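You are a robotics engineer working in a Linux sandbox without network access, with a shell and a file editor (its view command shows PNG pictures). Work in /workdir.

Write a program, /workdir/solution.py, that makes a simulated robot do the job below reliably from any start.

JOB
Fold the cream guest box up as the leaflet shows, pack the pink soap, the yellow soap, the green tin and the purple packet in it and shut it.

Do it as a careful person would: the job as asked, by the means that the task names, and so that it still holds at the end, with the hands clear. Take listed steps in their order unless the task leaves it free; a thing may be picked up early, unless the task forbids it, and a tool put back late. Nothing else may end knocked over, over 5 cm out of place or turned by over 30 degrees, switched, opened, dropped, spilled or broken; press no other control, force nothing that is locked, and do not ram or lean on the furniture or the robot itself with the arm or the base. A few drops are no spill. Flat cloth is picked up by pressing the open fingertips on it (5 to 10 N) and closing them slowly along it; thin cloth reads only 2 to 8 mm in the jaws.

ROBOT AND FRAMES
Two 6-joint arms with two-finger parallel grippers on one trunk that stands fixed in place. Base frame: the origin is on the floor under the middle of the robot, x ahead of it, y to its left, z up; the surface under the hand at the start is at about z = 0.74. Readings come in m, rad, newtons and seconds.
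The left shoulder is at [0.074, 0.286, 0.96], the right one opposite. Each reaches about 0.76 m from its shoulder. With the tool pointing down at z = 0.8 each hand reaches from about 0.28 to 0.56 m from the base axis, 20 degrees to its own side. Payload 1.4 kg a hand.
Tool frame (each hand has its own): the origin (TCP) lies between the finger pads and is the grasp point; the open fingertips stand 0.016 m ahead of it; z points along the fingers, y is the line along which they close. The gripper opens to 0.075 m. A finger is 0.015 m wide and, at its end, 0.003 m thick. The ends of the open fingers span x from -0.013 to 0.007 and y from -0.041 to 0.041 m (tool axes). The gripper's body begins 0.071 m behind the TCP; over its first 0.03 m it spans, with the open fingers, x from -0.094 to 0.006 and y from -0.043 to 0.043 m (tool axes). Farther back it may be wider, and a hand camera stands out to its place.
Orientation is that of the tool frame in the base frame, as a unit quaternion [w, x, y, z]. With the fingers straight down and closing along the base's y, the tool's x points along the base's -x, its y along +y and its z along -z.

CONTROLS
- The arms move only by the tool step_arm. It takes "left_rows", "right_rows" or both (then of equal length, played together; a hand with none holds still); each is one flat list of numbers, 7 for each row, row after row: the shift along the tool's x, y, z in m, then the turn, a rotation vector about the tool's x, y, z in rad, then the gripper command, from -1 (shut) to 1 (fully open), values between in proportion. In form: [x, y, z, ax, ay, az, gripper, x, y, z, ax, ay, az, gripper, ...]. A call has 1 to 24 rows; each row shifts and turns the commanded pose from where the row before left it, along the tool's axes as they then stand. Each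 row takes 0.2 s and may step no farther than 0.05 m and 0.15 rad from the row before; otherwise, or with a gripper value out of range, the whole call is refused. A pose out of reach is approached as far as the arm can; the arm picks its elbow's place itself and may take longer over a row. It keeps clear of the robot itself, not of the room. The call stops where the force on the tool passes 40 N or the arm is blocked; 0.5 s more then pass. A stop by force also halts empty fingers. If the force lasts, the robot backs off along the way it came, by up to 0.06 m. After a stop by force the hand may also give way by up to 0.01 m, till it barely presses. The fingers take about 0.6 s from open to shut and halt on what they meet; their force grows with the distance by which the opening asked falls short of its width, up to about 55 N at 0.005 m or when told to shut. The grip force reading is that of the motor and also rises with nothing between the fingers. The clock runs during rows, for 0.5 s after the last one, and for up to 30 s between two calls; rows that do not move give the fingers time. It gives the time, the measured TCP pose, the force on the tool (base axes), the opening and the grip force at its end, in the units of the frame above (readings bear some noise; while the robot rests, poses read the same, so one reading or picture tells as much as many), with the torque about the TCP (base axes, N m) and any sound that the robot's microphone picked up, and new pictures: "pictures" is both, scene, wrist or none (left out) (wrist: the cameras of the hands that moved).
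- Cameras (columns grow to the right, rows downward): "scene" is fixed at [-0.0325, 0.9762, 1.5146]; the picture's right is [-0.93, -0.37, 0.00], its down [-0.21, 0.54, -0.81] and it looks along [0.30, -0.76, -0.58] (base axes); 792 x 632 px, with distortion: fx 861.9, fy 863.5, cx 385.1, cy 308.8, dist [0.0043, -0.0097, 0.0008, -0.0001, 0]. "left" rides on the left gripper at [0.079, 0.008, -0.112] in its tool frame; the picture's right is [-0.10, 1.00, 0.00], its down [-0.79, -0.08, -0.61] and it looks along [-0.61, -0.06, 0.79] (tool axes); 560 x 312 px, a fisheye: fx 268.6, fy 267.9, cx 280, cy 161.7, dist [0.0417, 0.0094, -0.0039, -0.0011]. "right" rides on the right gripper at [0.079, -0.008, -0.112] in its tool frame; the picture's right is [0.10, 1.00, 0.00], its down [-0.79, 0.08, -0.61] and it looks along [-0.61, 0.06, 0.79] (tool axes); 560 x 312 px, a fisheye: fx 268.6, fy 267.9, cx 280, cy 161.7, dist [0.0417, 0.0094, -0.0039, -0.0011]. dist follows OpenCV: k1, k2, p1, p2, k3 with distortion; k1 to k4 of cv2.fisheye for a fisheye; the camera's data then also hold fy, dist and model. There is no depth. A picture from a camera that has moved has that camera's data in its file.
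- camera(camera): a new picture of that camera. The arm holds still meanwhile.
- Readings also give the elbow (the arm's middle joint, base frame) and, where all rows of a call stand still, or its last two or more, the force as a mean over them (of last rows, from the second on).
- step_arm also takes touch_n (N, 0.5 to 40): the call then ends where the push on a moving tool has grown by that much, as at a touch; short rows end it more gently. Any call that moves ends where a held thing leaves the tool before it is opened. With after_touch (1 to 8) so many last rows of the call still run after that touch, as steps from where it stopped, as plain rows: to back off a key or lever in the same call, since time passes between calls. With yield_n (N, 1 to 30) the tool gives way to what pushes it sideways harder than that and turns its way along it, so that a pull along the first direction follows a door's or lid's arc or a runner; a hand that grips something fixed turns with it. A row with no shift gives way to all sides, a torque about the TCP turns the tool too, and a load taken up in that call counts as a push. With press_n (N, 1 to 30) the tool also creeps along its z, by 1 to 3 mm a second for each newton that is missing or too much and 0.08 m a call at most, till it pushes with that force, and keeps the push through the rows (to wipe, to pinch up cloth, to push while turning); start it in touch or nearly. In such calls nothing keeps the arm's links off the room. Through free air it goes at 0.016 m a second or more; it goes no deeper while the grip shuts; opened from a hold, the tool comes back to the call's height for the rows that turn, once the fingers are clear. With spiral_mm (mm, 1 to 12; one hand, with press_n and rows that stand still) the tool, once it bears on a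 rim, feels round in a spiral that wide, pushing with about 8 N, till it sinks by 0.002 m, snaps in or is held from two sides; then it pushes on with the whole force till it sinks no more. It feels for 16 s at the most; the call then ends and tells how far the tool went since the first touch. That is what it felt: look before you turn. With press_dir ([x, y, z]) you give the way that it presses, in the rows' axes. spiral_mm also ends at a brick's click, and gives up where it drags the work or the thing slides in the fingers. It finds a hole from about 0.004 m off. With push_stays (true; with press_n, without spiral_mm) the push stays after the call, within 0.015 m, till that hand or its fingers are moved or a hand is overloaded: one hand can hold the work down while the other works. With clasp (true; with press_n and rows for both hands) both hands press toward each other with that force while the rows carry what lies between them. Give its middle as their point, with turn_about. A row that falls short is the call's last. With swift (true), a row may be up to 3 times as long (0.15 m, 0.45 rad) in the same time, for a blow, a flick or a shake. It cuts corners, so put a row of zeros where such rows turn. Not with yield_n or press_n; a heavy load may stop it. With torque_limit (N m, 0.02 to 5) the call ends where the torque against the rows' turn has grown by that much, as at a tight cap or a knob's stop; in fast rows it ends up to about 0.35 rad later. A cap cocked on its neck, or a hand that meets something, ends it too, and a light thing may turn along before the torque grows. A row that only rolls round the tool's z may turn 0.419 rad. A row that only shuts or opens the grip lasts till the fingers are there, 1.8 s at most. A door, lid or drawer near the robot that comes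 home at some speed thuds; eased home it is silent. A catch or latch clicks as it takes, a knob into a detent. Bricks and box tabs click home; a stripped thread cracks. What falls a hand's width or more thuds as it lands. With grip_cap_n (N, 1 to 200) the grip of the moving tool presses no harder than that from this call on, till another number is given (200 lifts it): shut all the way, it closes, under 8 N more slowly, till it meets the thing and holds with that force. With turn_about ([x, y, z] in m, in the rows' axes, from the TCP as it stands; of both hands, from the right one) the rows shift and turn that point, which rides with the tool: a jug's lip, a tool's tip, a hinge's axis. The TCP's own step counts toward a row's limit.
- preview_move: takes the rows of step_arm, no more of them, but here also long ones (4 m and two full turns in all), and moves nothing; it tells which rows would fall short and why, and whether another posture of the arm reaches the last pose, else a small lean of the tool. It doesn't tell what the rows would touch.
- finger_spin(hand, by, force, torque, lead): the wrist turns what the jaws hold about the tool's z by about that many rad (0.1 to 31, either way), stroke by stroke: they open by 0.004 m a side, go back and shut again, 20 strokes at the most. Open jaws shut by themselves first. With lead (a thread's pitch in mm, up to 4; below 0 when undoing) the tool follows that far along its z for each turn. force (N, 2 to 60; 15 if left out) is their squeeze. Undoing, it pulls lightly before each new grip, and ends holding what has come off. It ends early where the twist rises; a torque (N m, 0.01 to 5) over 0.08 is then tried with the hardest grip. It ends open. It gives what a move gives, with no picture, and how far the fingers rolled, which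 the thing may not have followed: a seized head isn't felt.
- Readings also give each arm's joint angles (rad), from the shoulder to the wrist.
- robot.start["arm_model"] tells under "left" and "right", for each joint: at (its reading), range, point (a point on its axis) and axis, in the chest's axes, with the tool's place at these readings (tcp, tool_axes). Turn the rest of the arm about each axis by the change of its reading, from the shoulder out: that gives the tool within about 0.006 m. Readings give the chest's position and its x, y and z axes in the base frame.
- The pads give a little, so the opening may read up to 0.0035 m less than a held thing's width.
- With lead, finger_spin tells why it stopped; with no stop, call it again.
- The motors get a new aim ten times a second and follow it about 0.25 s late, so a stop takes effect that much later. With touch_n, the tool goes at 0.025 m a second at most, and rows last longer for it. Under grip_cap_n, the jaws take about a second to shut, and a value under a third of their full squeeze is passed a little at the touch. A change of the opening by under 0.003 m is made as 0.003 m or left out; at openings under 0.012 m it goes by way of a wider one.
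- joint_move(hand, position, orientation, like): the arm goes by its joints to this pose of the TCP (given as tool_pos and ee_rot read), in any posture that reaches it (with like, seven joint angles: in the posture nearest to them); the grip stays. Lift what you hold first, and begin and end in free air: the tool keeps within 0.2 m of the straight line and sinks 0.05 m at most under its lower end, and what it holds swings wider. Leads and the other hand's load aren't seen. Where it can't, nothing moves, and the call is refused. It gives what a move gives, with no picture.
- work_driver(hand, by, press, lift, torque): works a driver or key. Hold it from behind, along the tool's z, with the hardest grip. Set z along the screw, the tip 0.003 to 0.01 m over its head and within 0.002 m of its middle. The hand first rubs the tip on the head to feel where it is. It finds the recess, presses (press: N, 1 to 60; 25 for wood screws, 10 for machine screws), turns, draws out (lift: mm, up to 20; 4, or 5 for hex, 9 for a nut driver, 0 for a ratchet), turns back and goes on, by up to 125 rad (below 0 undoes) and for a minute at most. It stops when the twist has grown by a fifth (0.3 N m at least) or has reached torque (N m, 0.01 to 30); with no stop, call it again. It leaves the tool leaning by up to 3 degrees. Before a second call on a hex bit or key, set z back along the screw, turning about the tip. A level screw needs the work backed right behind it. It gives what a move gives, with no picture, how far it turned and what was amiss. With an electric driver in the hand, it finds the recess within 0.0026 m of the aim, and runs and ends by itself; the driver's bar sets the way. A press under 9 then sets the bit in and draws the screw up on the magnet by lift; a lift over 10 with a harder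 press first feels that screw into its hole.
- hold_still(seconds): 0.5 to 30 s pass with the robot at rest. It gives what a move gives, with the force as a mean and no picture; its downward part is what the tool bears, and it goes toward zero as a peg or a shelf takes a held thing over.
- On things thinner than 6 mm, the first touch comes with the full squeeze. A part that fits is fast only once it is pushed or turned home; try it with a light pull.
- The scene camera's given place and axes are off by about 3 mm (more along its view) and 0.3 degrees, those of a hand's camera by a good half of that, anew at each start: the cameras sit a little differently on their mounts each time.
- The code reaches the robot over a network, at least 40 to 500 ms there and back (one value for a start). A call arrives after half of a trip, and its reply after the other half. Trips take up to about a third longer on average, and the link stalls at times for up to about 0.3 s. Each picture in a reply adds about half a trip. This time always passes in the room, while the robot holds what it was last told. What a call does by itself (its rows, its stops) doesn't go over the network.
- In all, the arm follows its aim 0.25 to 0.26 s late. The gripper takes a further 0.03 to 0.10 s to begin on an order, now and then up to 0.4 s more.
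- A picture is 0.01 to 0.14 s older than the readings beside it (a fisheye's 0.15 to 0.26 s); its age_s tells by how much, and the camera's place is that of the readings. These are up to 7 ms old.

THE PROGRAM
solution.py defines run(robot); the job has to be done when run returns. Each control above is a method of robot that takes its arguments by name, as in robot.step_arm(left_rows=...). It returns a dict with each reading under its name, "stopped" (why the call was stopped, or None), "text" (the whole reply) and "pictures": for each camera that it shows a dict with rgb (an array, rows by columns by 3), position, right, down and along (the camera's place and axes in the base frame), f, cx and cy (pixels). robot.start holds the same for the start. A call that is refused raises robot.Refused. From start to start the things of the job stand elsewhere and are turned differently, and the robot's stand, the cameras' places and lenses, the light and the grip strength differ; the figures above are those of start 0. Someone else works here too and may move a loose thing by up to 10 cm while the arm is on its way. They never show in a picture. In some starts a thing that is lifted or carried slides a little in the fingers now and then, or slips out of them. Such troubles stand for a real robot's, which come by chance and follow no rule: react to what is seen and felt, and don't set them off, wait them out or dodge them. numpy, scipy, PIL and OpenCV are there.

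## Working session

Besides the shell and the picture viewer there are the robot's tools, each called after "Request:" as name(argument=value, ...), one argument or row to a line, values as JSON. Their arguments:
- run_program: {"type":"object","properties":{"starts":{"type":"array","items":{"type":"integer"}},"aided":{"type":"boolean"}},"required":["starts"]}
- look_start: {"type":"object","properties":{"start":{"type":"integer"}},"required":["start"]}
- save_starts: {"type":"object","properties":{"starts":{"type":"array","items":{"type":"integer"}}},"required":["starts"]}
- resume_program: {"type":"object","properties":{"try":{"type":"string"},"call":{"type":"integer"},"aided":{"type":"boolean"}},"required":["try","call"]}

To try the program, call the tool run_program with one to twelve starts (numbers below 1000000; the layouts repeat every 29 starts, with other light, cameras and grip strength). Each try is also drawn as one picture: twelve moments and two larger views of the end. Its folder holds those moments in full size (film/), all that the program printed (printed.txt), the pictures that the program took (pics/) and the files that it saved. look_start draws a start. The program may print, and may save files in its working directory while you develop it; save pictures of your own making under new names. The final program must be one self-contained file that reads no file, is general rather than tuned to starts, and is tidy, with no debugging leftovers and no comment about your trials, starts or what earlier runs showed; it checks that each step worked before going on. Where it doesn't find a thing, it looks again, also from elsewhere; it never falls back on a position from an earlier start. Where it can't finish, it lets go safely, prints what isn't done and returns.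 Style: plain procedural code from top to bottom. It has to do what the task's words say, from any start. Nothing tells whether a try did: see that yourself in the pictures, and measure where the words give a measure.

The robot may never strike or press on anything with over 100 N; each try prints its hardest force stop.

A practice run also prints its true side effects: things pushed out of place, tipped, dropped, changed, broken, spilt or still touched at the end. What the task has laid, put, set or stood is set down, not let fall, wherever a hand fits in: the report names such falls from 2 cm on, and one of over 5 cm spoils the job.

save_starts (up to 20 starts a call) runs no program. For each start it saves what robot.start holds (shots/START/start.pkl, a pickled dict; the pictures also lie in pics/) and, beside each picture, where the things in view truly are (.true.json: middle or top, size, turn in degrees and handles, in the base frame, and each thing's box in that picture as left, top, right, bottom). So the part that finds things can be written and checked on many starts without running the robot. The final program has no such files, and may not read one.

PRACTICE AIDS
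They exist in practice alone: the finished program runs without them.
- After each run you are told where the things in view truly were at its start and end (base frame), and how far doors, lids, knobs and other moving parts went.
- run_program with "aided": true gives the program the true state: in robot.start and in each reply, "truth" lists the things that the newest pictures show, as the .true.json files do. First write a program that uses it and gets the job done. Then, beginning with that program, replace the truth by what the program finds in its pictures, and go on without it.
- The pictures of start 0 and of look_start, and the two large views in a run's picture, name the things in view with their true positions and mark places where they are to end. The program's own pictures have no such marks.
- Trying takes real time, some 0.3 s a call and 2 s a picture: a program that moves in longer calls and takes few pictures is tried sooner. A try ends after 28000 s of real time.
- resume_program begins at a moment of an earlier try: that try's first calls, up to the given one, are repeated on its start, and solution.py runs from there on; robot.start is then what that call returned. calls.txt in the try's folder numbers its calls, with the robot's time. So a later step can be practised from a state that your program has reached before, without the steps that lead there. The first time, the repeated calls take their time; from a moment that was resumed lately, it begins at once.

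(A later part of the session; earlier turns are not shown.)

```bash
cd /workdir; cat src/30_see.py src/40_box.py
```

```text
# ---------------------------------------------------------------------------------- pictures

DIRECTIONS = 12     # edge directions that are told apart


def camera_of(picture):
    return dict(p=1e3 * np.array(picture['position']) - TABLE,
                R=Rotation.from_matrix(np.array([picture[k] for k in ('right', 'down', 'along')]).T).as_matrix(),
                focal=np.array([picture['f'], picture['fy']]), centre=np.array([picture['cx'], picture['cy']]),
                dist=picture['dist'], fisheye=picture['model'] == 'fisheye', rgb=picture['rgb'])


def project(view, points):
    x, y, z = np.moveaxis((points - view['p']) @ view['R'], -1, 0)
    k = view['dist']
    if view['fisheye']:
        radius = np.hypot(x, y) + 1e-9
        angle = np.minimum(np.arctan2(radius, z), 1.6)
        a2 = angle * angle
        scale = angle * (1 + a2 * (k[0] + a2 * (k[1] + a2 * (k[2] + a2 * k[3])))) / radius
        u, v = x * scale, y * scale
    else:
        x, y = np.clip([x, y] / np.maximum(z, 1), -1.5, 1.5)
        r2 = x * x + y * y
        scale = 1 + r2 * (k[0] + r2 * (k[1] + r2 * k[4]))
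        u = x * scale + 2 * k[2] * x * y + k[3] * (r2 + 2 * x * x)
        v = y * scale + 2 * k[3] * x * y + k[2] * (r2 + 2 * y * y)
    return np.stack([u, v], -1) * view['focal'] + view['centre']


def turned(view, vector):
    return dict(view, R=view['R'] @ rotation(vector))


def hand_camera(hand, q, errors):
    """Where a hand's camera truly is, given the arm's errors; the last six are those of the mount."""
    p, R = forward(corrected_chain(arms[hand].nominal, errors), q)[:2]
    offset, axes = arms[hand].mount
    return dict(p=p + R @ (offset + errors[11:14]), R=R @ axes @ rotation(errors[14:17]))


def robot_mask(view, camera):
    """True where the robot itself is in the picture."""
    parts = [np.array([[x, y, z, 6] for x in (-80, 160) for y in (y0, y0 + 43) for z in (60, 120)])
             for y0 in range(-430, 430, 43)]
    for hand, arm in arms.items():
        q = link_angles(hand, *read_pose(hand))
        own = arm_parts(arm.chain, q, read_gap(hand))
        if hand == camera:
            parts += [part * [1, 1, 1, 1.6] + [0, 0, 0, 1] for part in own[:3]]
        else:
            joints = forward(arm.chain, q)[2]
            own += [np.vstack([own[3][0], own[6], own[7][-1]]), np.vstack([own[7][0], own[8]]),
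                    row_of_balls(joints[1], joints[2], 45, 4)]
            parts += [part + [0, 0, 0, 8] for part in own]
    mask = np.zeros(view['rgb'].shape[:2], np.uint8)
    around = unit(np.array(list(np.ndindex(3, 3, 3))) - 1.0)
    for part in parts:
        points = (part[:, None, :3] + part[:, None, 3:] * around).reshape(-1, 3)
        points = points[unit(points - view['p']) @ view['R'][:, 2] > 0.1]
        if len(points):
            cv2.fillConvexPoly(mask, cv2.convexHull(project(view, points).round().astype(np.int32)), 1)
    mask[:4] = mask[-4:] = mask[:, :4] = mask[:, -4:] = 1
    return mask > 0


def edge_maps(rgb):
    """How clearly (0 to 1) a sharp edge runs through each pixel, for each direction of its normal."""
    picture = rgb.astype(np.float32)
    rows, columns = np.mgrid[-4:5, -4:5]
    maps = []
    for angle in np.arange(DIRECTIONS) * 180 / DIRECTIONS:
        c, s = cos_sin(angle)
        across, along = columns * c + rows * s, rows * c - columns * s
        kernel = across * np.exp(-across ** 2 / 1.3 - along ** 2 / 10)
        step = cv2.filter2D(picture, -1, 2 * kernel / abs(kernel).sum())
        step = np.sqrt(cv2.transform(step * step, np.full((1, 3), 1 / 3)))
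        maps.append(np.maximum(step - cv2.GaussianBlur(step, (0, 0), 2.5), 0))
    maps = np.array(maps)
    strongest = maps.max(0)
    floor = 2 + 3 * np.percentile(strongest, 40)
    return maps / (cv2.GaussianBlur(cv2.dilate(strongest, np.ones((5, 5))), (0, 0), 1.5) + floor).astype(np.float32)


def take_view(camera):
    """A new picture, with the camera's true pose, the picture's edges and what the robot hides."""
    view = camera_of(job.robot.camera(camera=camera)['pictures'][camera])
    if camera in arms:
        offset, axes = arms[camera].mount
        R = view['R'] @ axes.T
        view['q'] = link_angles(camera, view['p'] - R @ offset, R)
        view.update(hand_camera(camera, view['q'], arms[camera].errors))
    else:
        view.update(room.scene_camera)
    return dict(view, hidden=robot_mask(view, camera), edges=edge_maps(view['rgb']))


def pixel_index(view, pixels):
    height, width = view['hidden'].shape
    return (np.clip(pixels[..., 1] + 0.5, 0, height - 1).astype(int),
            np.clip(pixels[..., 0] + 0.5, 0, width - 1).astype(int))


def edge_pixels(view, points, tangents):
    """Where points on edges show, their normals, the edge map that holds them and how much they count."""
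    pixels = project(view, points)
    along = project(view, points + tangents) - pixels
    length = np.hypot(along[..., 0], along[..., 1]) + 1e-9
    normals = along[..., ::-1] * [1, -1] / length[..., None]
    layer = np.round(np.arctan2(normals[..., 1], normals[..., 0]) / np.pi * DIRECTIONS).astype(int) % DIRECTIONS
    return pixels, normals, layer, np.minimum(length, 1) * ~view['hidden'][pixel_index(view, pixels)]


def widened(view, width):
    """The view with a reward for edges up to width pixels away, and a penalty where there is none."""
    disc = cv2.getStructuringElement(cv2.MORPH_ELLIPSE, (2 * (width // 2) + 1,) * 2)
    near = np.array([cv2.GaussianBlur(cv2.dilate(e * e, disc), (0, 0), 0.5 * width) for e in view['edges']])
    clutter = cv2.blur(near.mean(0), (8 * width + 1,) * 2)
    return dict(view, reward=near - clutter - 0.08)


def edge_reward(view, points, tangents):
    pixels, _, layer, share = edge_pixels(view, points, tangents)
    return (view['reward'][(layer, *pixel_index(view, pixels))] * share).sum(-1)


def nearest_edges(view, points, tangents, reach):
    """For each point the edge found across it: its pixel, its normal and how clear it is."""
    pixels, normals, layer, share = edge_pixels(view, points, tangents)
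    steps = np.arange(-reach - 1.5, reach + 1.6, 0.5)
    line = pixels[:, None] + steps[:, None] * normals[:, None]
    where = [np.broadcast_to(layer[:, None], line.shape[:2]), line[..., 1], line[..., 0]]
    profile = map_coordinates(view['edges'], where, order=1) ** 2
    peak = (profile * np.exp(-(steps / reach) ** 2) * (abs(steps) <= reach)).argmax(1)
    weight = profile ** 2 * (abs(steps - steps[peak, None]) <= 1.5) + 1e-12
    offset = weight @ steps / weight.sum(1)
    return pixels + offset[:, None] * normals, normals, profile[np.arange(len(peak)), peak] * share


def robust_fit(misfit, weights, x, expected, spread, tolerance):
    """One linearised fit of x that plays down misfits beyond tolerance and keeps x near what is expected."""
    start = misfit(x)
    J = np.stack([(misfit(x + 1e-3 * step) - start) * 1e3 for step in np.diag(spread)], 1)
    change = np.zeros(len(x))
    for _ in range(8):
        weighted = J.T * weights / (1 + ((start + J @ change) / tolerance) ** 2)
        change = np.linalg.solve(weighted @ J + np.eye(len(x)), (expected - x) / spread - weighted @ start)
    return x + change * spread


# ---------------------------------------------------------------------------------- the blank

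CARD = 2.7
HALF = CARD / 2
SIDE = {-1: 'left', 1: 'right'}


def panel_table():
    """Each panel's parent and its outline on the flat blank, which begins and ends on its hinge."""
    def both_halves(corners):
        return corners + [(-x, y) for x, y in corners[::-1]]

    panels = {'front wall': ('base', both_halves([(88, -66.5), (88, -105.6)])),
              'wall top': ('front wall', both_halves([(84.5, -105.6), (84.5, -112.4)])),
              'inner wall': ('wall top', both_halves([(84.5, -112.4), (81, -151), (65.5, -151), (64, -154),
                                                      (32, -154), (30.5, -151)])),
              'back wall': ('base', both_halves([(88, 66.5), (88, 105.6)])),
              'lid': ('back wall', both_halves([(82.1, 105.6), (82.1, 228.7)])),
              'lid flap': ('lid', both_halves([(76.8, 228.7), (66.5, 259)]))}
    for sign, side in SIDE.items():
        for name, parent, corners in (
                ('side', 'base', [(86.5, -64.5), (126, -64.5), (126, 64.5), (86.5, 64.5)]),
                ('front ear', side + ' side', [(89.5, -63), (89.5, -115), (114, -115), (124, -96), (124, -63)]),
                ('back ear', side + ' side', [(89.5, 63), (89.5, 109), (114.5, 109), (124, 90), (124, 63)]),
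                ('lid wing', 'lid', [(82.1, 111.6), (94, 116), (102, 124), (113.3, 144), (113.3, 210.5),
                                     (82.1, 222.5)])):
            panels[f'{side} {name}'] = parent, [(sign * x, y) for x, y in corners]
    table = {}
    for name, (parent, corners) in panels.items():
        outline = np.array([(x, y, HALF) for x, y in corners])
        if np.cross(outline[-1] - outline[0], outline.mean(0) - outline[0])[2] > 0:
            outline = outline[::-1]
        axis = unit(outline[0] - outline[-1])
        table[name] = dict(parent=parent, outline=outline, axis=axis, outward=np.cross([0, 0, 1], axis))
    return table


PANELS = panel_table()
NUMBER = {name: number for number, name in enumerate(['base', *PANELS])}
BASE = np.array([(-86.5, -66.5, HALF), (86.5, -66.5, HALF), (86.5, 66.5, HALF), (-86.5, 66.5, HALF)])
OUTLINES = [BASE] + [panel['outline'] for panel in PANELS.values()]
CHART_ORIGIN = np.array([140, 170])


def chart_of_panels():
    """Which panel (-1: none) lies at each mm of the flat blank."""
    chart = np.full((440, 280), -1, np.int32)
    for number, outline in enumerate(OUTLINES):
        cv2.fillPoly(chart, [(outline[:, :2] + CHART_ORIGIN).round().astype(np.int32)], number)
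    return chart


CHART = chart_of_panels()


def panel_at(points):
    x, y = np.moveaxis(np.clip(points[..., :2] + CHART_ORIGIN + 0.5, 0, [279, 439]).astype(int), -1, 0)
    return CHART[y, x]


def edge_samples():
    """Points along all cut edges and hinges of the flat blank."""
    rows = []
    for name, panel in PANELS.items():
        outline = panel['outline']
        children = [NUMBER[child] for child in PANELS if PANELS[child]['parent'] == name]
        for i, end in enumerate(outline):
            length, tangent = np.linalg.norm(end - outline[i - 1]), unit(end - outline[i - 1])
            outward = np.cross(tangent, [0, 0, 1])
            for s in np.linspace(4, length - 4, int(length / 4 - 0.5) * (length > 9)):
                point = end - s * tangent
                neighbour = panel_at(point + 3.5 * outward)
                if neighbour not in children:
                    rows.append((point, tangent, outward, NUMBER[name], NUMBER[panel['parent']], i == 0, neighbour))
    names = 'point', 'tangent', 'outward', 'panel', 'parent', 'hinge', 'neighbour'
    return SimpleNamespace(**{name: np.array(column) for name, column in zip(names, zip(*rows))})


SAMPLES = edge_samples()
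RIM = SAMPLES.neighbour < 0


def panel_frames(pose, folds):
    """The rotation and shift that take each panel from the flat blank to its place on the table."""
    turns, shifts = [rot_z(pose[2])], [np.array([pose[0], pose[1], 0])]
    for name, panel in PANELS.items():
        parent, pivot = NUMBER[panel['parent']], panel['outline'][0]
        turns.append(turns[parent] @ rotation(panel['axis'] * np.radians(folds[name])))
        shifts.append(shifts[parent] + (turns[parent] - turns[-1]) @ pivot)
    return np.array(turns), np.array(shifts)


def box_edges(view, pose, folds):
    """Points on the lines that the box shows from a camera, their tangents, and which of them face it.

    A cut edge shows the line of its nearer face and, where the cut is in sight, that of the farther
    one as well. A hinge shows as a line where it forms the outline.
    """
    turns, shifts = panel_frames(pose, folds)
    own = turns[SAMPLES.panel]
    points, tangents, outward = (np.einsum('nij,nj->ni', own, v)
                                 for v in (SAMPLES.point, SAMPLES.tangent, SAMPLES.outward))
    points += shifts[SAMPLES.panel]
    sight = unit(view['p'] - points)
    nearer = own[:, :, 2] * np.sign((own[:, :, 2] * sight).sum(1, keepdims=True))
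    sideways = unit(np.cross(tangents, sight))
    sideways *= np.sign((sideways * outward).sum(1, keepdims=True))
    in_outline = (np.einsum('nij,nj->ni', turns[SAMPLES.parent], SAMPLES.outward) * sideways).sum(1) < 0
    in_slit = ~RIM & ((turns[SAMPLES.neighbour][:, :, 2] * own[:, :, 2]).sum(1) > 0.997)
    first = points + HALF * np.where(SAMPLES.hinge[:, None], sideways, nearer)
    facing = np.r_[np.where(SAMPLES.hinge, in_outline, ~in_slit),
                   ~SAMPLES.hinge & ~in_slit & ((outward * sight).sum(1) > 0.1)]
    return np.vstack([first, points - HALF * nearer]), np.vstack([tangents, tangents]), facing


def behind_card(view, pose, folds, points):
    """Which of the points of box_edges other panels hide."""
    turns, shifts = panel_frames(pose, folds)
    local = (points - shifts[:, None]) @ turns
    sight = unit(view['p'] - points) @ turns
    distance = (HALF - local[..., 2]) / (sight[..., 2] + 1e-9)
    numbers = np.arange(len(turns))[:, None]
    hit = (panel_at(local + distance[..., None] * sight) == numbers) & (distance > 0)
    return (hit & (numbers != np.tile(SAMPLES.panel, 2))).any(0)


def hangs_on(name, others):
    return name in others or name in PANELS and hangs_on(PANELS[name]['parent'], others)


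def edges_in_sight(view, pose, folds, without=()):
    points, tangents, facing = box_edges(view, pose, folds)
    wanted = np.array([not hangs_on(name, without) for name in NUMBER])[np.tile(SAMPLES.panel, 2)]
    chosen = np.flatnonzero(wanted & facing & ~behind_card(view, pose, folds, points))
    return points[chosen], tangents[chosen], chosen


# ---------------------------------------------------------------------------------- seeing the box

def search_pose(views, pose, folds, without, reach, step, yaw_reach):
    """The pose on a grid round pose at which the box's edges meet those of the pictures best."""
    views = [widened(view, max(2, round(step * (1.5 if view['fisheye'] else 1)))) for view in views]
    offsets = np.arange(-reach, reach + 0.1, step)
    shifts = np.array([(x, y, 0) for x in offsets for y in offsets])
    stride = 2 + step // 3
    best, best_reward = pose, -np.inf
    for yaw in np.arange(-yaw_reach, yaw_reach + 0.1, step / 2):
        reward = -(np.linalg.norm(shifts, axis=1) / reach + abs(yaw) / yaw_reach)
        for view in views:
            points, tangents, _ = edges_in_sight(view, pose + [0, 0, yaw], folds, without)
            reward += stride * edge_reward(view, points[::stride] + shifts[:, None], tangents[::stride])
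        if reward.max() > best_reward:
            best, best_reward = pose + shifts[reward.argmax()] + [0, 0, yaw], reward.max()
    return best


def search_fold(views, pose, folds, name, span, without):
    angles = np.arange(span[0], span[1] + 0.1, 1.0 if name in ('back wall', 'lid') else 2.0)
    rewards = [sum(edge_reward(view, *edges_in_sight(view, pose, {**folds, name: angle}, without)[:2])
                   for view in views) - 0.01 * abs(angle - folds[name]) for angle in angles]
    return angles[np.argmax(rewards)]


def refine_box(views, pose, folds, spreads, reaches, without=()):
    """Fit the pose and the folds named in spreads; also tell how many edge points are in sight and found."""
    def unpack(x):
        slips = x[3 + len(spreads):].reshape(-1, 2)
        return (x[:3], {**folds, **dict(zip(spreads, x[3:]))},
                [turned(view, [*slip, 0]) for view, slip in zip(views, slips)])

    def misfit(x):
        x_pose, x_folds, x_views = unpack(x)
        return np.concatenate([((project(view, box_edges(view, x_pose, x_folds)[0][chosen]) - pixels) * normals).sum(1)
                               for view, (chosen, pixels, normals) in zip(x_views, matches)])

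    x = expected = np.r_[pose, [folds[name] for name in spreads], np.zeros(2 * len(views))]
    spread = np.r_[10, 10, 5, list(spreads.values()), np.repeat([5e-4, 2e-3, 5e-3][:len(views)], 2)]
    for reach in reaches:
        now_pose, now_folds, now_views = unpack(x)
        matches, clear, share = [], [], []
        for view in now_views:
            points, tangents, chosen = edges_in_sight(view, now_pose, now_folds, without)
            pixels, normals, clearness = nearest_edges(view, points, tangents, reach)
            matches.append((chosen, pixels, normals))
            clear = np.r_[clear, clearness]
            share = np.r_[share, edge_pixels(view, points, tangents)[3]]
        x = robust_fit(misfit, 2 * clear, x, expected, spread, 0.4 * reach)
    found = share @ ((abs(misfit(x)) < 1.3) & (clear > 0.12 * share))
    return (*unpack(x)[:2], share.sum(), found)


def fit_box(views, loose, reach, step, yaw_reach):
    """Find the box near where it was; loose gives the span of each fold that may have changed."""
    folds, waiting = dict(box.folds), list(loose)
    pose = search_pose(views, box.pose, folds, waiting, reach, step, yaw_reach)
    if step > 3:
        pose = search_pose(views, pose, folds, waiting, 12, 2, 5)
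    pose = refine_box(views, pose, folds, {}, (4, 2.5), waiting)[0]
    fine = [widened(view, 2) for view in views]
    while waiting:
        name = waiting.pop(0)
        folds[name] = search_fold(fine, pose, folds, name, loose[name], waiting)
    spreads = {name: 6 if name in loose else 3 for name in PANELS if name in loose or folds[name] != 0}
    return refine_box(views, pose, folds, spreads, (3, 2, 2))


def look(hand, loose):
    """Update the box's pose and folds from all cameras, trusting that of this hand most."""
    for height in (160, 220, None):
        views = [take_view(camera) for camera in (hand, 'scene', OTHER[hand])]
        pose, folds, in_sight, found = fit_box(views, loose, 24, 3, 12)
        if found < 0.6 * in_sight:
            wider = fit_box(views, loose, 160, 8, 60)
            pose, folds, in_sight, found = max((pose, folds, in_sight, found), wider, key=lambda fit: fit[3])
        if found > max(60, 0.45 * in_sight):
            box.pose, box.folds = pose, folds
            return
        if height:
            rise(hand, 160)
            travel_over(hand, (360, 200 if hand == 'left' else -30, height), attitude(0, 12, 180))
    raise RuntimeError('the box cannot be made out')


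def look_from(hand, p, R, loose):
    arms[hand].finger = 0
    rise(hand, min(p[2], 75))
    travel(hand, p, R, 75)
    look(hand, loose)
```

```bash
cd /workdir; cat src/60_flaps.py src/70_fold.py; cat dev/lg.sh; cat dev/hook.py
```

```text
# ---------------------------------------------------------------------------------- creasing flaps

# Folded card springs back by about two fifths, so a fold that has to stay upright is first bent far
# beyond. Each stage: fold, share of the free lean (inward below 0), opening, force, its dip.
SIDE_STAGES = [(122, -0.7, 10, 5.5, 42), (130, -0.2, 18, 6, 50), (135, 1, 24, 7, 58), (135, 1, 24, 7, 58),
               (140, 1, 24, 10, 70), (145, 1, 24, 14, 72)]
WING_STAGES = [(135, -0.7, 9, 7, 47), (145, -0.3, 15, 7, 57), (160, 0, 22, 6, 72)]
ANY_FOLD = (-4, 116)


def flap_of(name, hinge, outward, heading, length):
    """A panel whose hinge lies on the table, and the heading with which the left hand works on it."""
    direction = np.r_[cos_sin(outward), 0]
    return SimpleNamespace(name=name, hinge=np.r_[hinge, 0], outward=outward, direction=direction, heading=heading,
                           length=length, outer_finger=np.sign(attitude(heading)[:, 1] @ direction))


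def side_flap(sign, heading=-90):
    return flap_of(SIDE[sign] + ' side', (86.5 * sign, 0), 90 - 90 * sign, heading, 39.3)


def wing_flap(sign):
    return flap_of(SIDE[sign] + ' lid wing', (82.1 * sign, 178), 90 - 90 * sign, 90, 31.2)


FRONT_FLAP = flap_of('wall top', (-15, -105.6), -90, 0, 45.4)
LID_FLAP = flap_of('lid flap', (0, 228.7), 90, 0, 30.3)


def beside(flap, outward, height=CARD):
    return flap.hinge + outward * flap.direction + [0, 0, height]


def on_flap(flap, fold, radius, off=0):
    """A point of the folded flap, or off its outer face."""
    return beside(flap, *(radius * cos_sin(fold) + off * cos_sin(fold - 90) + [0, HALF]))


def leaning(flap, lean):
    return attitude(flap.heading, lean, flap.outward)


def free_lean(flap, p, wanted, pose):
    """As much of the wanted lean, outward or (below 0) inward, as the left arm can make at p."""
    if can_hold('left', p, leaning(flap, wanted), pose):
        return wanted
    lean = 0
    for share in (1 / 2, 1 / 4, 1 / 8, 1 / 16):
        if can_hold('left', p, leaning(flap, lean + share * wanted), pose):
            lean += share * wanted
    return lean


def look_at_flap(flap, span=ANY_FOLD):
    look_from('left', beside(flap, 15, 80), leaning(flap, 0), {flap.name: span})


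def pin(hand, p, R, force):
    """Hold the box down with the shut fingers."""
    arms[hand].finger = 0
    rise(hand, 70)
    travel(hand, np.add(p, [0, 0, 65]), R, 0)
    move(hand, to(np.add(p, [0, 0, 10])), speed=25)
    move(hand, to(p), to(push=(0, 0, -3)), to(push=(0, 0, -force)), speed=5)


def unpin(hand):
    """Fingertips that have dug into the card may cling to it: work them free, and see that the box stays."""
    def edges_in_place():
        in_sight, found = refine_box([take_view(hand)], box.pose, box.folds, {}, (5, 3, 2))[2:]
        return found / (in_sight + 1)

    before, height = edges_in_place(), aimed_tip(hand)[0][2]
    move(hand, to(gap=14, push=(0, 0, -3)), WAIT, WAIT, WAIT)
    rise(hand, height + 14)
    for _ in range(3):
        move(hand, to(gap=0), WAIT, WAIT, to(gap=16), WAIT, WAIT)
        rise(hand, height + 34)
        if edges_in_place() > 0.6 * before:
            break
    rise(hand, height + 67)


def pinch_up(flap):
    """Lift a flat flap a little: press one fingertip behind its hinge, squeeze its edge with the other, roll."""
    def level(gap, roll=0):
        return leaning(flap, np.degrees(2.3 / gap) + roll)

    def pressing(force):
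        return -1.2 * flap.direction - [0, 0, force]

    arms['left'].finger = -flap.outer_finger
    gap, spot = flap.length + 4.5, beside(flap, -4.5)
    roll = free_lean(flap, spot, -34, box.pose)
    travel('left', beside(flap, -9.5, 62), level(gap + 10), gap + 10)
    move('left', to(beside(flap, -9.5, 11)), speed=25)
    move('left', to(beside(flap, -9.5)), to(push=(0, 0, -4)), WAIT, to(beside(flap, -6.5), level(gap + 4), gap + 4),
         to(spot, level(gap), gap, pressing(4)), WAIT, WAIT, to(push=pressing(26)), WAIT, speed=4)
    move('left', to(gap=gap - 4), WAIT, WAIT)
    move('left', to(R=level(gap, roll - 3), push=pressing(24)), turn=4)
    move('left', to(R=level(gap, roll + 17)))
    move('left', to(gap=gap + 8), WAIT, to(push=NO_PUSH), to(beside(flap, -4.5, 30)))


def scoop(hand, flap, fold, lean, R):
    """Slip the outer finger under a flap's raised edge and grip its faces; tell how far from the hinge."""
    def under(clear, height):
        return beside(flap, edge[0] + (height - edge[1]) * np.tan(np.radians(lean)) + clear, height)

    def closed(lifted, gap):
        return to(beside(flap, *(flap.length * cos_sin(lifted) - bite * cos_sin(90 - lean) + [0, HALF])), gap=gap)

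    arms[hand].finger = flap.outer_finger
    edge = flap.length * cos_sin(fold) + HALF * cos_sin(fold - 90) + [0, HALF]
    bite = np.clip((edge[1] - 2) / cos_sin(lean)[0], 4, 14)
    low = max(2, edge[1] - bite * cos_sin(lean)[0])
    touching = max(7, bite / np.tan(np.radians(max(30, fold + lean))))
    travel(hand, under(7, edge[1] + 30), R, max(26, touching + 18))
    move(hand, to(under(7, low + 8)), speed=20)
    move(hand, to(under(7, low + 3)), to(under(-2, low)), WAIT, speed=5)
    move(hand, to(gap=touching), WAIT, WAIT, closed((fold + 90 - lean) / 2, 0.4 * touching), closed(90 - lean, 0),
         WAIT, WAIT, WAIT)
    check_grip(hand, flap.name)
    return flap.length - bite


def check_grip(hand, name):
    if not 0.6 < read_gap(hand) < 9:
        raise InterruptedError(f'the {name} is not between the fingers')


def turn_up(flap):
    """Take a slightly raised flap by its faces and turn it past upright."""
    def held(fold, force=0):
        return to(on_flap(flap, fold, radius), leaning(flap, 90 - fold), 0, (0, 0, -force))

    arms['left'].finger = flap.outer_finger
    lean = free_lean(flap, beside(flap, flap.length + 14, 25), 36, box.pose)
    beyond = -free_lean(flap, beside(flap, -15, 25), -20, box.pose)
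    radius = scoop('left', flap, box.folds[flap.name], lean, leaning(flap, lean))
    move('left', *[held(fold, fold / 150) for fold in np.linspace(90 - lean, 90 + beyond, 9)[1:]], WAIT)
    move('left', held(90 + 0.6 * beyond), held(90 + 0.3 * beyond), held(90), to(beside(flap, 27, radius), gap=36),
         WAIT, to(beside(flap, 27, 58)))


def stand_up(flap):
    for tries in range(9):
        look_at_flap(flap, ANY_FOLD if tries else (0, 0))
        if box.folds[flap.name] > 38:
            return
        carefully('left', pinch_up if box.folds[flap.name] < 12 else turn_up, flap)
    raise RuntimeError(f'the {flap.name} did not come up')


def grip_upright(flap):
    """Grip a standing flap from above, so that it ends upright."""
    fold, radius = box.folds[flap.name], flap.length - 14
    arms['left'].finger = 0
    if fold < 65:
        lean = free_lean(flap, beside(flap, flap.length + 5, 45), 65 - fold, box.pose)
        radius = scoop('left', flap, fold, lean, leaning(flap, lean))
        move('left', to(on_flap(flap, 90, radius), leaning(flap, 0)))
        arms['left'].finger = 0
    else:
        overhang = flap.length * cos_sin(fold)[0]
        travel('left', beside(flap, overhang / 2, 62), leaning(flap, 0), abs(overhang) + 26)
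        move('left', WAIT, to(beside(flap, overhang / 2, radius)), to(on_flap(flap, 90, radius), gap=8), WAIT,
             to(gap=0), WAIT, WAIT, WAIT, speed=12)
    check_grip('left', flap.name)


def overbend(flap, roll, stages, seconds):
    """Roll a standing flap inward in the grip, press it on down with the outer finger and let the crease set."""
    def stage(fold, share, gap, force, dip):
        along, down = force * cos_sin(dip)
        return to(on_flap(flap, fold, radius, HALF), leaning(flap, share * (inward if share < 0 else outward)), gap,
                  -along * flap.direction - [0, 0, down])

    grip_upright(flap)
    radius = min(flap.length - 7.5, measured_tip('left')[2] - HALF)
    arms['left'].finger = flap.outer_finger
    inward = -free_lean(flap, beside(flap, -15, 22), -roll, box.pose)
    outward = free_lean(flap, beside(flap, -25, 15), 16, box.pose)
    move('left', *[stage(90 + s * inward, -s, 0, 3, 35 + s * inward) for s in np.linspace(0, 1, 4)], WAIT)
    move('left', stage(90 + inward, -1, 0, 5.5, inward + 4), *[stage(*row) for row in stages], WAIT)
    job.reading = job.robot.hold_still(seconds=seconds)
    move('left', stage(135, stages[-1][1], 24, 4, 58), stage(115, 0, 24, 1.5, 40), stage(93, 0, 24, 0, 0),
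         to(beside(flap, 11, radius)), to(beside(flap, 11, 60)))


def ease_back(flap):
    """Bend a flap that stays too far in a little outward again."""
    radius = flap.length - 14
    grip_upright(flap)
    move('left', to(on_flap(flap, 76, radius), leaning(flap, free_lean(flap, beside(flap, 6, radius), 14, box.pose))),
         WAIT, WAIT, to(on_flap(flap, 88, radius), leaning(flap, 0)), to(gap=24), WAIT, to(beside(flap, 0, 60)))


def set_upright(flap, span, roll, stages, seconds):
    """Crease a standing flap till it stays upright by itself."""
    for tries in range(4):
        look_at_flap(flap, (30, 120))
        fold = box.folds[flap.name]
        if span[0] - tries <= fold <= span[1] + tries:
            return
        if fold > span[1]:
            carefully('left', ease_back, flap)
        else:
            top, share, gap, force, dip = stages[-1]
            harder = (top + 3 * tries, share, gap, force * (1 + 0.12 * tries), dip)
            carefully('left', overbend, flap, roll, stages[:-1] + [harder], seconds)
    look_at_flap(flap, (30, 120))
    if not span[0] - 8 <= box.folds[flap.name] <= span[1] + 8:
        raise RuntimeError(f'the {flap.name} does not stay upright')


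# ---------------------------------------------------------------------------------- sides and ears

def pin_front(sign):
    """Hold the flat front down with the right hand, away from the side that the left hand works on."""
    if sign < 0:
        pin('right', (70, -138, CARD), attitude(15, 48, -85), 14)
    else:
        pin('right', (-28, -138, CARD), attitude(-15, 45, -105), 14)


def twist_ear(sign, end, top):
    """Grip an ear from above and swing it inward about its upright hinge."""
    def held(fold, flip, depth=19, off=0):
        along = np.array([-sign, end, 0]) * np.r_[cos_sin(fold)[::-1], 0]
        inward = np.array([-sign, -end, 0]) * np.r_[cos_sin(fold), 0]
        p = np.array([86.5 * sign, 63 * end, 38.85 - depth]) + (36 - 2 * end) * along - off * inward
        return to(p, np.c_[flip * along, np.cross([0, 0, -1], flip * along), [0, 0, -1]])

    def ease(flip):
        way = [held(fold, flip) for fold in np.linspace(start, top, 7)]
        q, least = best_posture('left', way[0]['p'], way[0]['R'], 10, box.pose)
        for point in way:
            q, margin = posture('left', point['p'], point['R'], 10, q, box.pose)
            least = min(least, margin)
        return least

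    arms['left'].finger = 0
    name = ear_name(sign, end)
    start = max(8, box.folds[name])
    splay = 38 * cos_sin(box.folds[SIDE[sign] + ' side'])[0] * cos_sin(start)[0] + 0.6 * (start - box.folds[name])
    flip = max((-1, 1), key=ease)
    travel('left', **held(start, flip, -29, splay / 2), gap=abs(splay) + 24)
    move('left', held(start, flip, -14, splay / 2), WAIT, held(start, flip, off=splay / 2), WAIT,
         {**held(start, flip), **to(gap=8)}, WAIT, to(gap=0), WAIT, WAIT, WAIT, speed=12)
    check_grip('left', name)
    move('left', *[held(fold, flip) for fold in np.linspace(start, top, 11)[1:]], WAIT)
    catch_up('left', 4)
    job.reading = job.robot.hold_still(seconds=10)
    move('left', *[held(fold, flip) for fold in np.linspace(top, 85, 5)[1:]], to(gap=18), WAIT, WAIT,
         held(85, flip, -41))


def ear_name(sign, end):
    return SIDE[sign] + (' front ear' if end < 0 else ' back ear')


def fold_ear(sign, end):
    name = ear_name(sign, end)
    for top in (147, 152, 156):
        carefully('left', twist_ear, sign, end, top)
        rise('left', 80)
        look('left', {name: (-40, 130)})
        if box.folds[name] > 77:
            return
    raise RuntimeError(f'the {name} does not stay in')


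def fold_sides_and_ears(first):
    signs = [int(np.sign(first.hinge[0])), -int(np.sign(first.hinge[0]))]
    for sign, flap in zip(signs, (first, side_flap(signs[1]))):
        stand_up(flap)
        bring_to_work_place(14)
        pin_front(sign)
        set_upright(side_flap(sign), (84, 95), 26, SIDE_STAGES, 14)
        if flap is first:
            unpin('right')
            watch_box()
    for sign in signs[::-1]:
        if sign == signs[0]:
            bring_to_work_place(28)
            pin_front(sign)
        look_from('left', (86.5 * sign, 0, 90), attitude(0), {ear_name(sign, end): (-50, 30) for end in SIDE})
        for end in (-sign, sign):
            fold_ear(sign, end)
        unpin('right')


# ---------------------------------------------------------------------------------- the front wall

FRONT_FOLDS = {'front wall': (-4, 96), 'inner wall': (-20, 120)}


def from_front(lean, pitch=20):
    """The right hand's attitude for work on the front: it leans toward -y and toward the robot."""
    return rot_x(lean) @ rot_y(-pitch) @ attitude(0)


def on_inner_wall(wall, top, inner, radius, off=0):
    """A point of the inner wall for these folds of front wall, wall top and inner wall."""
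    total = wall + top + inner
    y, z = ([66.5, HALF] + 39.1 * cos_sin(wall) + 6.8 * cos_sin(wall + top) + radius * cos_sin(total)
            + off * cos_sin(total - 90))
    return np.array([0, -y, z])


def lift_front_edge():
    for _ in range(6):
        look_at_flap(FRONT_FLAP, (-4, 50))
        if box.folds['wall top'] + box.folds['inner wall'] > 8:
            return
        carefully('left', pinch_up, FRONT_FLAP)
        box.folds['inner wall'] = 3.0
    raise RuntimeError('the front edge did not come up')


def raise_front():
    """Grip the inner wall, crease the wall top, and draw the front wall up behind it."""
    def rolled(total):
        return to(on_inner_wall(0, total - 14, 14, radius), from_front(90 - total), push=(0, 1, 0))

    def drawn(wall, total, force):
        return to(on_inner_wall(wall, (total - wall) / 2, (total - wall) / 2, radius), from_front(90 - total),
                  push=np.r_[0, force * cos_sin(wall)[::-1]])

    flap = flap_of('inner wall', (0, -105.6), -90, 0, FRONT_FLAP.length)
    radius = scoop('right', flap, box.folds['wall top'] + box.folds['inner wall'], 40, from_front(40)) - 6.8
    arms['right'].squeeze = True
    move('right', rolled(55), rolled(74), WAIT)
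    move('right', rolled(100), WAIT)
    move('right', drawn(0, 98, 0), drawn(15, 96, 6), drawn(30, 94, 6), drawn(50, 92, 5), drawn(70, 90, 4),
         drawn(84, 88, 4), WAIT)
    move('right', drawn(65, 90, 2), drawn(42, 90, 0))
    arms['right'].squeeze = False
    move('right', to(gap=20), WAIT, WAIT, to(on_inner_wall(42, 24, 24, 55)))
    box.folds.update({'front wall': 35.0, 'wall top': 33.0, 'inner wall': 9.0})


def lock_front():
    """Push the inner wall over and down with the inner finger, then close on the double wall till it clicks."""
    def pushing(wall, top, inner, lean, gap, wall_moment, inner_moment, off=HALF):
        p = on_inner_wall(wall, top, inner, radius, off)
        levers = np.array([p - [0, -66.5, HALF], p - on_inner_wall(wall, top, 0, 0)])
        if wall_moment:
            force = np.linalg.solve(levers[:, :0:-1] * [1, -1], [wall_moment, inner_moment])
        else:
            force = inner_moment / radius * cos_sin(wall + top + inner)[::-1]
        return to(p + [x, 0, 0], from_front(lean), gap, np.r_[0, force])

    arms['right'].finger = -FRONT_FLAP.outer_finger
    x, radius, clicks = -10, 32, job.clicks
    wall, top, inner = (box.folds[name] for name in ('front wall', 'wall top', 'inner wall'))
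    travel('right', on_inner_wall(wall, top, inner, 55, 12) + [x, 0, 0], from_front(32), 40)
    move('right', pushing(wall, top, inner, 32, 40, 0, 0, off=12))
    move('right', pushing(wall, top, inner, 32, 42, 0, 0), pushing(65, top + 6, inner + 6, 32, 42, 0, 35),
         pushing(80, min(top + 12, 55), min(inner + 12, 45), 32, 42, 0, 80), pushing(83, 55, 45, 30, 44, 150, 180),
         WAIT, speed=10)
    for height in range(37, -6, -7):
        goal = measured_tip('right')[2] - 5
        if goal < 16:
            break
        inside = np.sqrt(max(0, radius ** 2 - (43 - goal) ** 2))
        move('right', to((x, inside - 61, height), from_front(np.clip(1.3 * (goal - 22), 0, 30)), inside + 12,
                         (0, -2 - (43 - goal) / 12, -7)))
    p, wide = aimed_tip('right')[0], arms['right'].gap
    for gap in (22, 17, 13.5, 10, 7):
        if job.clicks == clicks:
            move('right', to(p - [0, 0.45 * (wide - gap), 0], gap=gap), WAIT, WAIT)
    arms['right'].finger = 0
    move('right', to((x, -63, measured_tip('right')[2]), from_front(0), push=NO_PUSH), to(gap=34), WAIT, WAIT)
    move('right', to((x, -63, 85)), speed=20)
    box.folds.update({'wall top': 82.0, 'inner wall': 96.0} if job.clicks > clicks else
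                     {'wall top': 54.0, 'inner wall': 57.0})


def front_is_locked():
    return box.folds['front wall'] > 80 and box.folds['wall top'] + box.folds['inner wall'] > 160


def fold_front():
    bring_to_work_place(22)
    watch_box()
    lift_front_edge()
    pin('left', (-20, 15, CARD), attitude(0, 25, 90), 22)
    for _ in range(7):
        look_from('right', (0, -115, 95), from_front(25), FRONT_FOLDS)
        if front_is_locked():
            unpin('left')
            return
        carefully('right', raise_front if box.folds['front wall'] < 15 else lock_front)
    raise RuntimeError('the tabs of the front wall did not lock')


# ---------------------------------------------------------------------------------- the lid

def on_lid(wall, total, radius, off=0, x=0):
    """A point of the lid, or off its inner face, for a fold of the back wall and a total of wall and lid."""
    return np.r_[x, [66.5, HALF] + 39.1 * cos_sin(wall) + radius * cos_sin(total) + off * cos_sin(total + 90)]


def lid_push(total, force):
    return np.r_[0, force * cos_sin(total + 90)]


def lid_total():
    return box.folds['back wall'] + box.folds['lid']


def lift_lid():
    """Lift the lid off the table by a wing, which turns in a light grip."""
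    def lifted(wall, force):
        return to(on_lid(wall, wall + 4 * force, 72.4, 12, 82.1), attitude(-90, 6 + 0.2 * wall, -90),
                  push=lid_push(wall, force))

    arms['left'].finger = 0
    x = 82.1 + 15 * cos_sin(box.folds['right lid wing'])[0]
    travel('left', (x, 172, 62), attitude(-90, 6, -90), 28)
    move('left', WAIT, to((x, 178, 12)), to((82.1, 178, 13), gap=8), WAIT, to(gap=0), WAIT, WAIT, WAIT, speed=12)
    check_grip('left', 'right lid wing')
    move('left', *[lifted(wall, 2) for wall in (15, 30, 45, 55)], WAIT, grip_cap_n=15)
    move('left', lifted(42, 0.8), lifted(28, 0), to(gap=20), WAIT, WAIT, to(on_lid(28, 28, 72, 60, 82)),
         grip_cap_n=200)


def raise_back_wall():
    """Push the lid up from behind till the back wall stands, and let the crease set."""
    def pushed(total):
        return to(on_lid(90, total, 98, -HALF, 30) + [0, 4, 0], push=lid_push(total, 2))

    def top_edge(wall, lid):
        return on_lid(wall, wall + lid, 124.5, x=30)

    arms['left'].finger = 0
    wall, lid = box.folds['back wall'], box.folds['lid']
    travel('left', top_edge(wall, lid) + [0, 30, 60], attitude(90, 10, 90), 0)
    move('left', to(top_edge(wall, lid) + [0, 25, -22]), WAIT)
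    move('left', *[to(top_edge(wall + (90 - wall) * s, lid + 8 * s) + [0, 2, -25], push=(0, -min(1.2, 2.4 * s), 0))
                   for s in np.linspace(0, 1, 6)], WAIT, speed=15)
    move('left', pushed(106), WAIT, pushed(116), WAIT, speed=10)
    job.reading = job.robot.hold_still(seconds=8)
    move('left', *[to(on_lid(fold, fold + 15, 98, x=30), push=NO_PUSH) for fold in (80, 60, 45)],
         to(top_edge(45, 15) + [0, 30, 40]), speed=15)


def fold_lid():
    look_from('left', (0, 130, 90), attitude(45), {})
    bring_to_work_place(28)
    pin('right', (10, 22, CARD), attitude(-25, 38, -110), 18)
    for sign in SIDE:
        stand_up(wing_flap(sign))
        set_upright(wing_flap(sign), (84, 106), 36, WING_STAGES, 10)
    stand_up(LID_FLAP)
    for _ in range(5):
        step = lift_lid if lid_total() < 12 else raise_back_wall
        carefully('left', step)
        rise('left', 130 if step is lift_lid else 190)
        look('left', {'back wall': (-2, 80), 'lid': (-10, 40)})
        if lid_total() > 45:
            return
    raise RuntimeError('the back wall did not come up')
# lg.sh NNN [lines] [width] [all]: without 4th argument the lines of single moves are left out
for d in runs/$1*; do echo $d; if [ -z "$4" ]; then grep -v '^[0-9]* \. ' $d/log.txt; else cat $d/log.txt; fi | cut -c1-${3:-130} | tail -n ${2:-30}; done


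# ======================= practice hooks (not part of the final program) =======================
import pickle, sys, time, os, traceback
np.set_printoptions(precision=1, suppress=True, linewidth=200)
D = dict(T={}, old={}, gauge=None, n=0, fresh=set())
SHORT = {'left side': 'LS', 'right side': 'RS', 'left front ear': 'lfe', 'right front ear': 'rfe', 'left back ear': 'lbe', 'right back ear': 'rbe', 'front wall': 'FW', 'wall top': 'WT', 'inner wall': 'IW', 'back wall': 'BW', 'lid': 'LID', 'left lid wing': 'lw', 'right lid wing': 'rw', 'lid flap': 'fl'}
def log(*a):
    with open('log.txt', 'a') as f: f.write(' '.join(map(str, (f"{job.reading['time_s']:.0f}",) + a)) + '\n')
def print(*a): log('PRINT', *a)
def note(r):
    for t in r.get('truth', []): n = t['name'].replace('cream guest box ', ''); D['T'][n] = t; D['fresh'].add(n)
def fmt(v, n=0): return ','.join(f'{x:.{n}f}' for x in v)
def true_pose():
    b = D['T'].get('cream guest box')
    if not b: return None
    t = np.r_[np.array(b['centre'][:2]) * 1e3, b['yaw']]
    if D['gauge'] is None: return t
    e0, t0 = D['gauge']; return np.r_[from_box(into_box([t[0], t[1], 0], t0), e0)[:2], t[2] - t0[2] + e0[2]]
def pose_err():
    t = true_pose()
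    return np.zeros(3) if t is None else np.r_[into_box([t[0], t[1], 0], box.pose)[:2], wrapped(t[2] - box.pose[2])]
def changed():
    out = []
    for k, v in SHORT.items():
        if k in D['T'] and abs(D['T'][k]['now'] - D['old'].get(k, 0)) > 1.4: D['old'][k] = D['T'][k]['now']; out.append(f"{v}={D['old'][k]:.0f}")
    return ' '.join(out)
class Spy:
    def __init__(s, r): s.r = r; s.start = r.start; s.Refused = getattr(r, 'Refused', KeyError); s.calls = 0; note(r.start)
    def __getattr__(s, name):
        def call(**k):
            r = getattr(s.r, name)(**k); note(r); s.calls += 1
            if name == 'step_arm':
                extra = [l.replace('out of reach, approached as far as the arm can', 'OOR')[:160] for l in r['text'].split('\n') if l and not l.startswith(('time_s', 'left_', 'right_', 'chest', 'stops so')) and 'joints allow' not in l]
                if extra: log('   !!', extra)
            return r
        return call
_move_together = move_together
def move_together(paths, **k):
    _move_together(paths, **k)
    f = sys._getframe(1)
    if f.f_code.co_name == 'move': f = f.f_back
    if f.f_code.co_name in ('travel', 'rise'): return
    e = pose_err(); r = job.reading
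    log('.', f.f_code.co_name[:9], *[f"{h[0]}:{fmt(measured_tip(h), 1)} F{fmt(np.array(r[h + '_wrist_force']) @ rot_z(box.pose[2]))} g{read_gap(h):.1f}/{r[h + '_gripper_force']:.0f}" for h in paths], 'box' + fmt(e) if abs(e).max() > 2 else '', changed())
_take_view = take_view; VIEWS = []
def take_view(c):
    v = _take_view(c); VIEWS.append({k: x for k, x in v.items() if k != 'edges'}); del VIEWS[:-4]; return v
_fit_box = fit_box
def fit_box(*a):
    r = _fit_box(*a); D['q'] = D.get('q', '') + f'{r[3]:.0f}/{r[2]:.0f} '; return r
_look = look
def look(hand, loose):
    before = box.pose.copy(), dict(box.folds); D['fresh'] = set(); D['q'] = ''
    try: _look(hand, loose)
    finally:
        D['n'] += 1; T = {k: D['T'][k]['now'] for k in SHORT if k in D['fresh']}
        pickle.dump(dict(views=VIEWS[-3:], before=before, loose=loose, after=(box.pose, box.folds), true=(true_pose(), T), known={k: D['T'][k]['now'] for k in SHORT if k in D['T']}), open(f"look{D['n']:02d}.pkl", 'wb'))
        log(f"LOOK{D['n']}", fmt(box.pose), 'e' + fmt(pose_err(), 1), D['q'], *[f"{SHORT[k]}={box.folds[k]:.0f}" + (f"({T[k]:.0f})" if k in T else '') for k in SHORT if k in loose or k in T and abs(T[k] - box.folds[k]) > 5])
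_fit_arm = fit_arm
def fit_arm(h, s):
    r = _fit_arm(h, s); D['cal' + h] = f"{h[0]} n{len(s)} res{r:.2f}"; return r
_calibrate = calibrate
def calibrate(n):
    _calibrate(n); D['gauge'] = None; t = true_pose()
    if t is not None: D['gauge'] = box.pose.copy(), t
    log('CAL', D.get('calleft'), D.get('calright'), *[fmt(arms[h].errors[11:14], 1) for h in HANDS])
_survey_table = survey_table
def survey_table():
    _survey_table(); pickle.dump((VIEWS, box.pose, room.clearance), open('survey.pkl', 'wb')); log('SURVEY', room.near_edge, room.far_side)
_choose_first_side = choose_first_side
def choose_first_side():
    r = _choose_first_side(); log('PLAN', fmt(box.pose), '->', fmt(r[0]), r[1].name, r[1].heading, 'work', fmt(room.work_place)); return r
_find_in_view = find_in_view
def find_in_view(v, name):
    r = _find_in_view(v, name); t = D['T'].get(name); D['m'] = D.get('m', 0) + 1; e = ''
    if t and r and D['gauge']: e = 'e' + fmt(from_box(into_box(np.array(t['centre']) * 1e3 - TABLE, D['gauge'][1]), D['gauge'][0]) - r[0] * [1, 1, 0]) + f" yaw{r[1]}({t['yaw']:.0f}) tilt{t.get('tilt')}"
    pickle.dump(({k: x for k, x in v.items() if k != 'edges'}, name, r, t), open(f"find{D['m']:02d}.pkl", 'wb'))
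    log(f"FIND{D['m']}", name[:4], r and fmt(into_box(r[0], box.pose)[:2]), e); return r
def mark(name):
    pickle.dump((arms, box, room, D, {k: v for k, v in vars(job).items() if k not in ('robot', 'reading')}), open(f'state_{name}.pkl', 'wb')); log('MARK', name, 'call', job.robot.calls)
def restore(folder, name):
    a, b, r, d, j = pickle.load(open(f'/workdir/runs/{folder}/state_{name}.pkl', 'rb'))
    for h in HANDS: vars(arms[h]).update(vars(a[h]))
    vars(box).update(vars(b)); vars(room).update(vars(r)); D.update(d); vars(job).update(j)
    job.robot.calls = int([l for l in open(f'/workdir/runs/{folder}/log.txt') if f'MARK {name} ' in l][0].split()[-1])
def _marked(f):
    def g(*a): mark(f.__name__); return f(*a)
    return g
for _n in ('fold_sides_and_ears', 'fold_front', 'fold_lid', 'pack_things', 'shut_lid'):
    if _n in globals(): globals()[_n] = _marked(globals()[_n])
def prepare(robot):
    if robot.start.get('time_s', 1) == 0 and 'arm_model' in robot.start: return set_up(robot)
    job.robot, job.reading = robot, robot.start
    if 'left_tool_pos' not in robot.start: job.reading = robot.hold_still(seconds=.5)
_run = globals().get('run')
def run(robot):
    robot = Spy(robot)
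    try:
        if "main" in globals(): prepare(robot); main()
        else: _run(robot)
    except Exception: log('ERR', repr(sys.exc_info()[1]), [(f.name, f.lineno) for f in traceback.extract_tb(sys.exc_info()[2])][::-1])
    log('END cpu', round(time.process_time()), changed())
```

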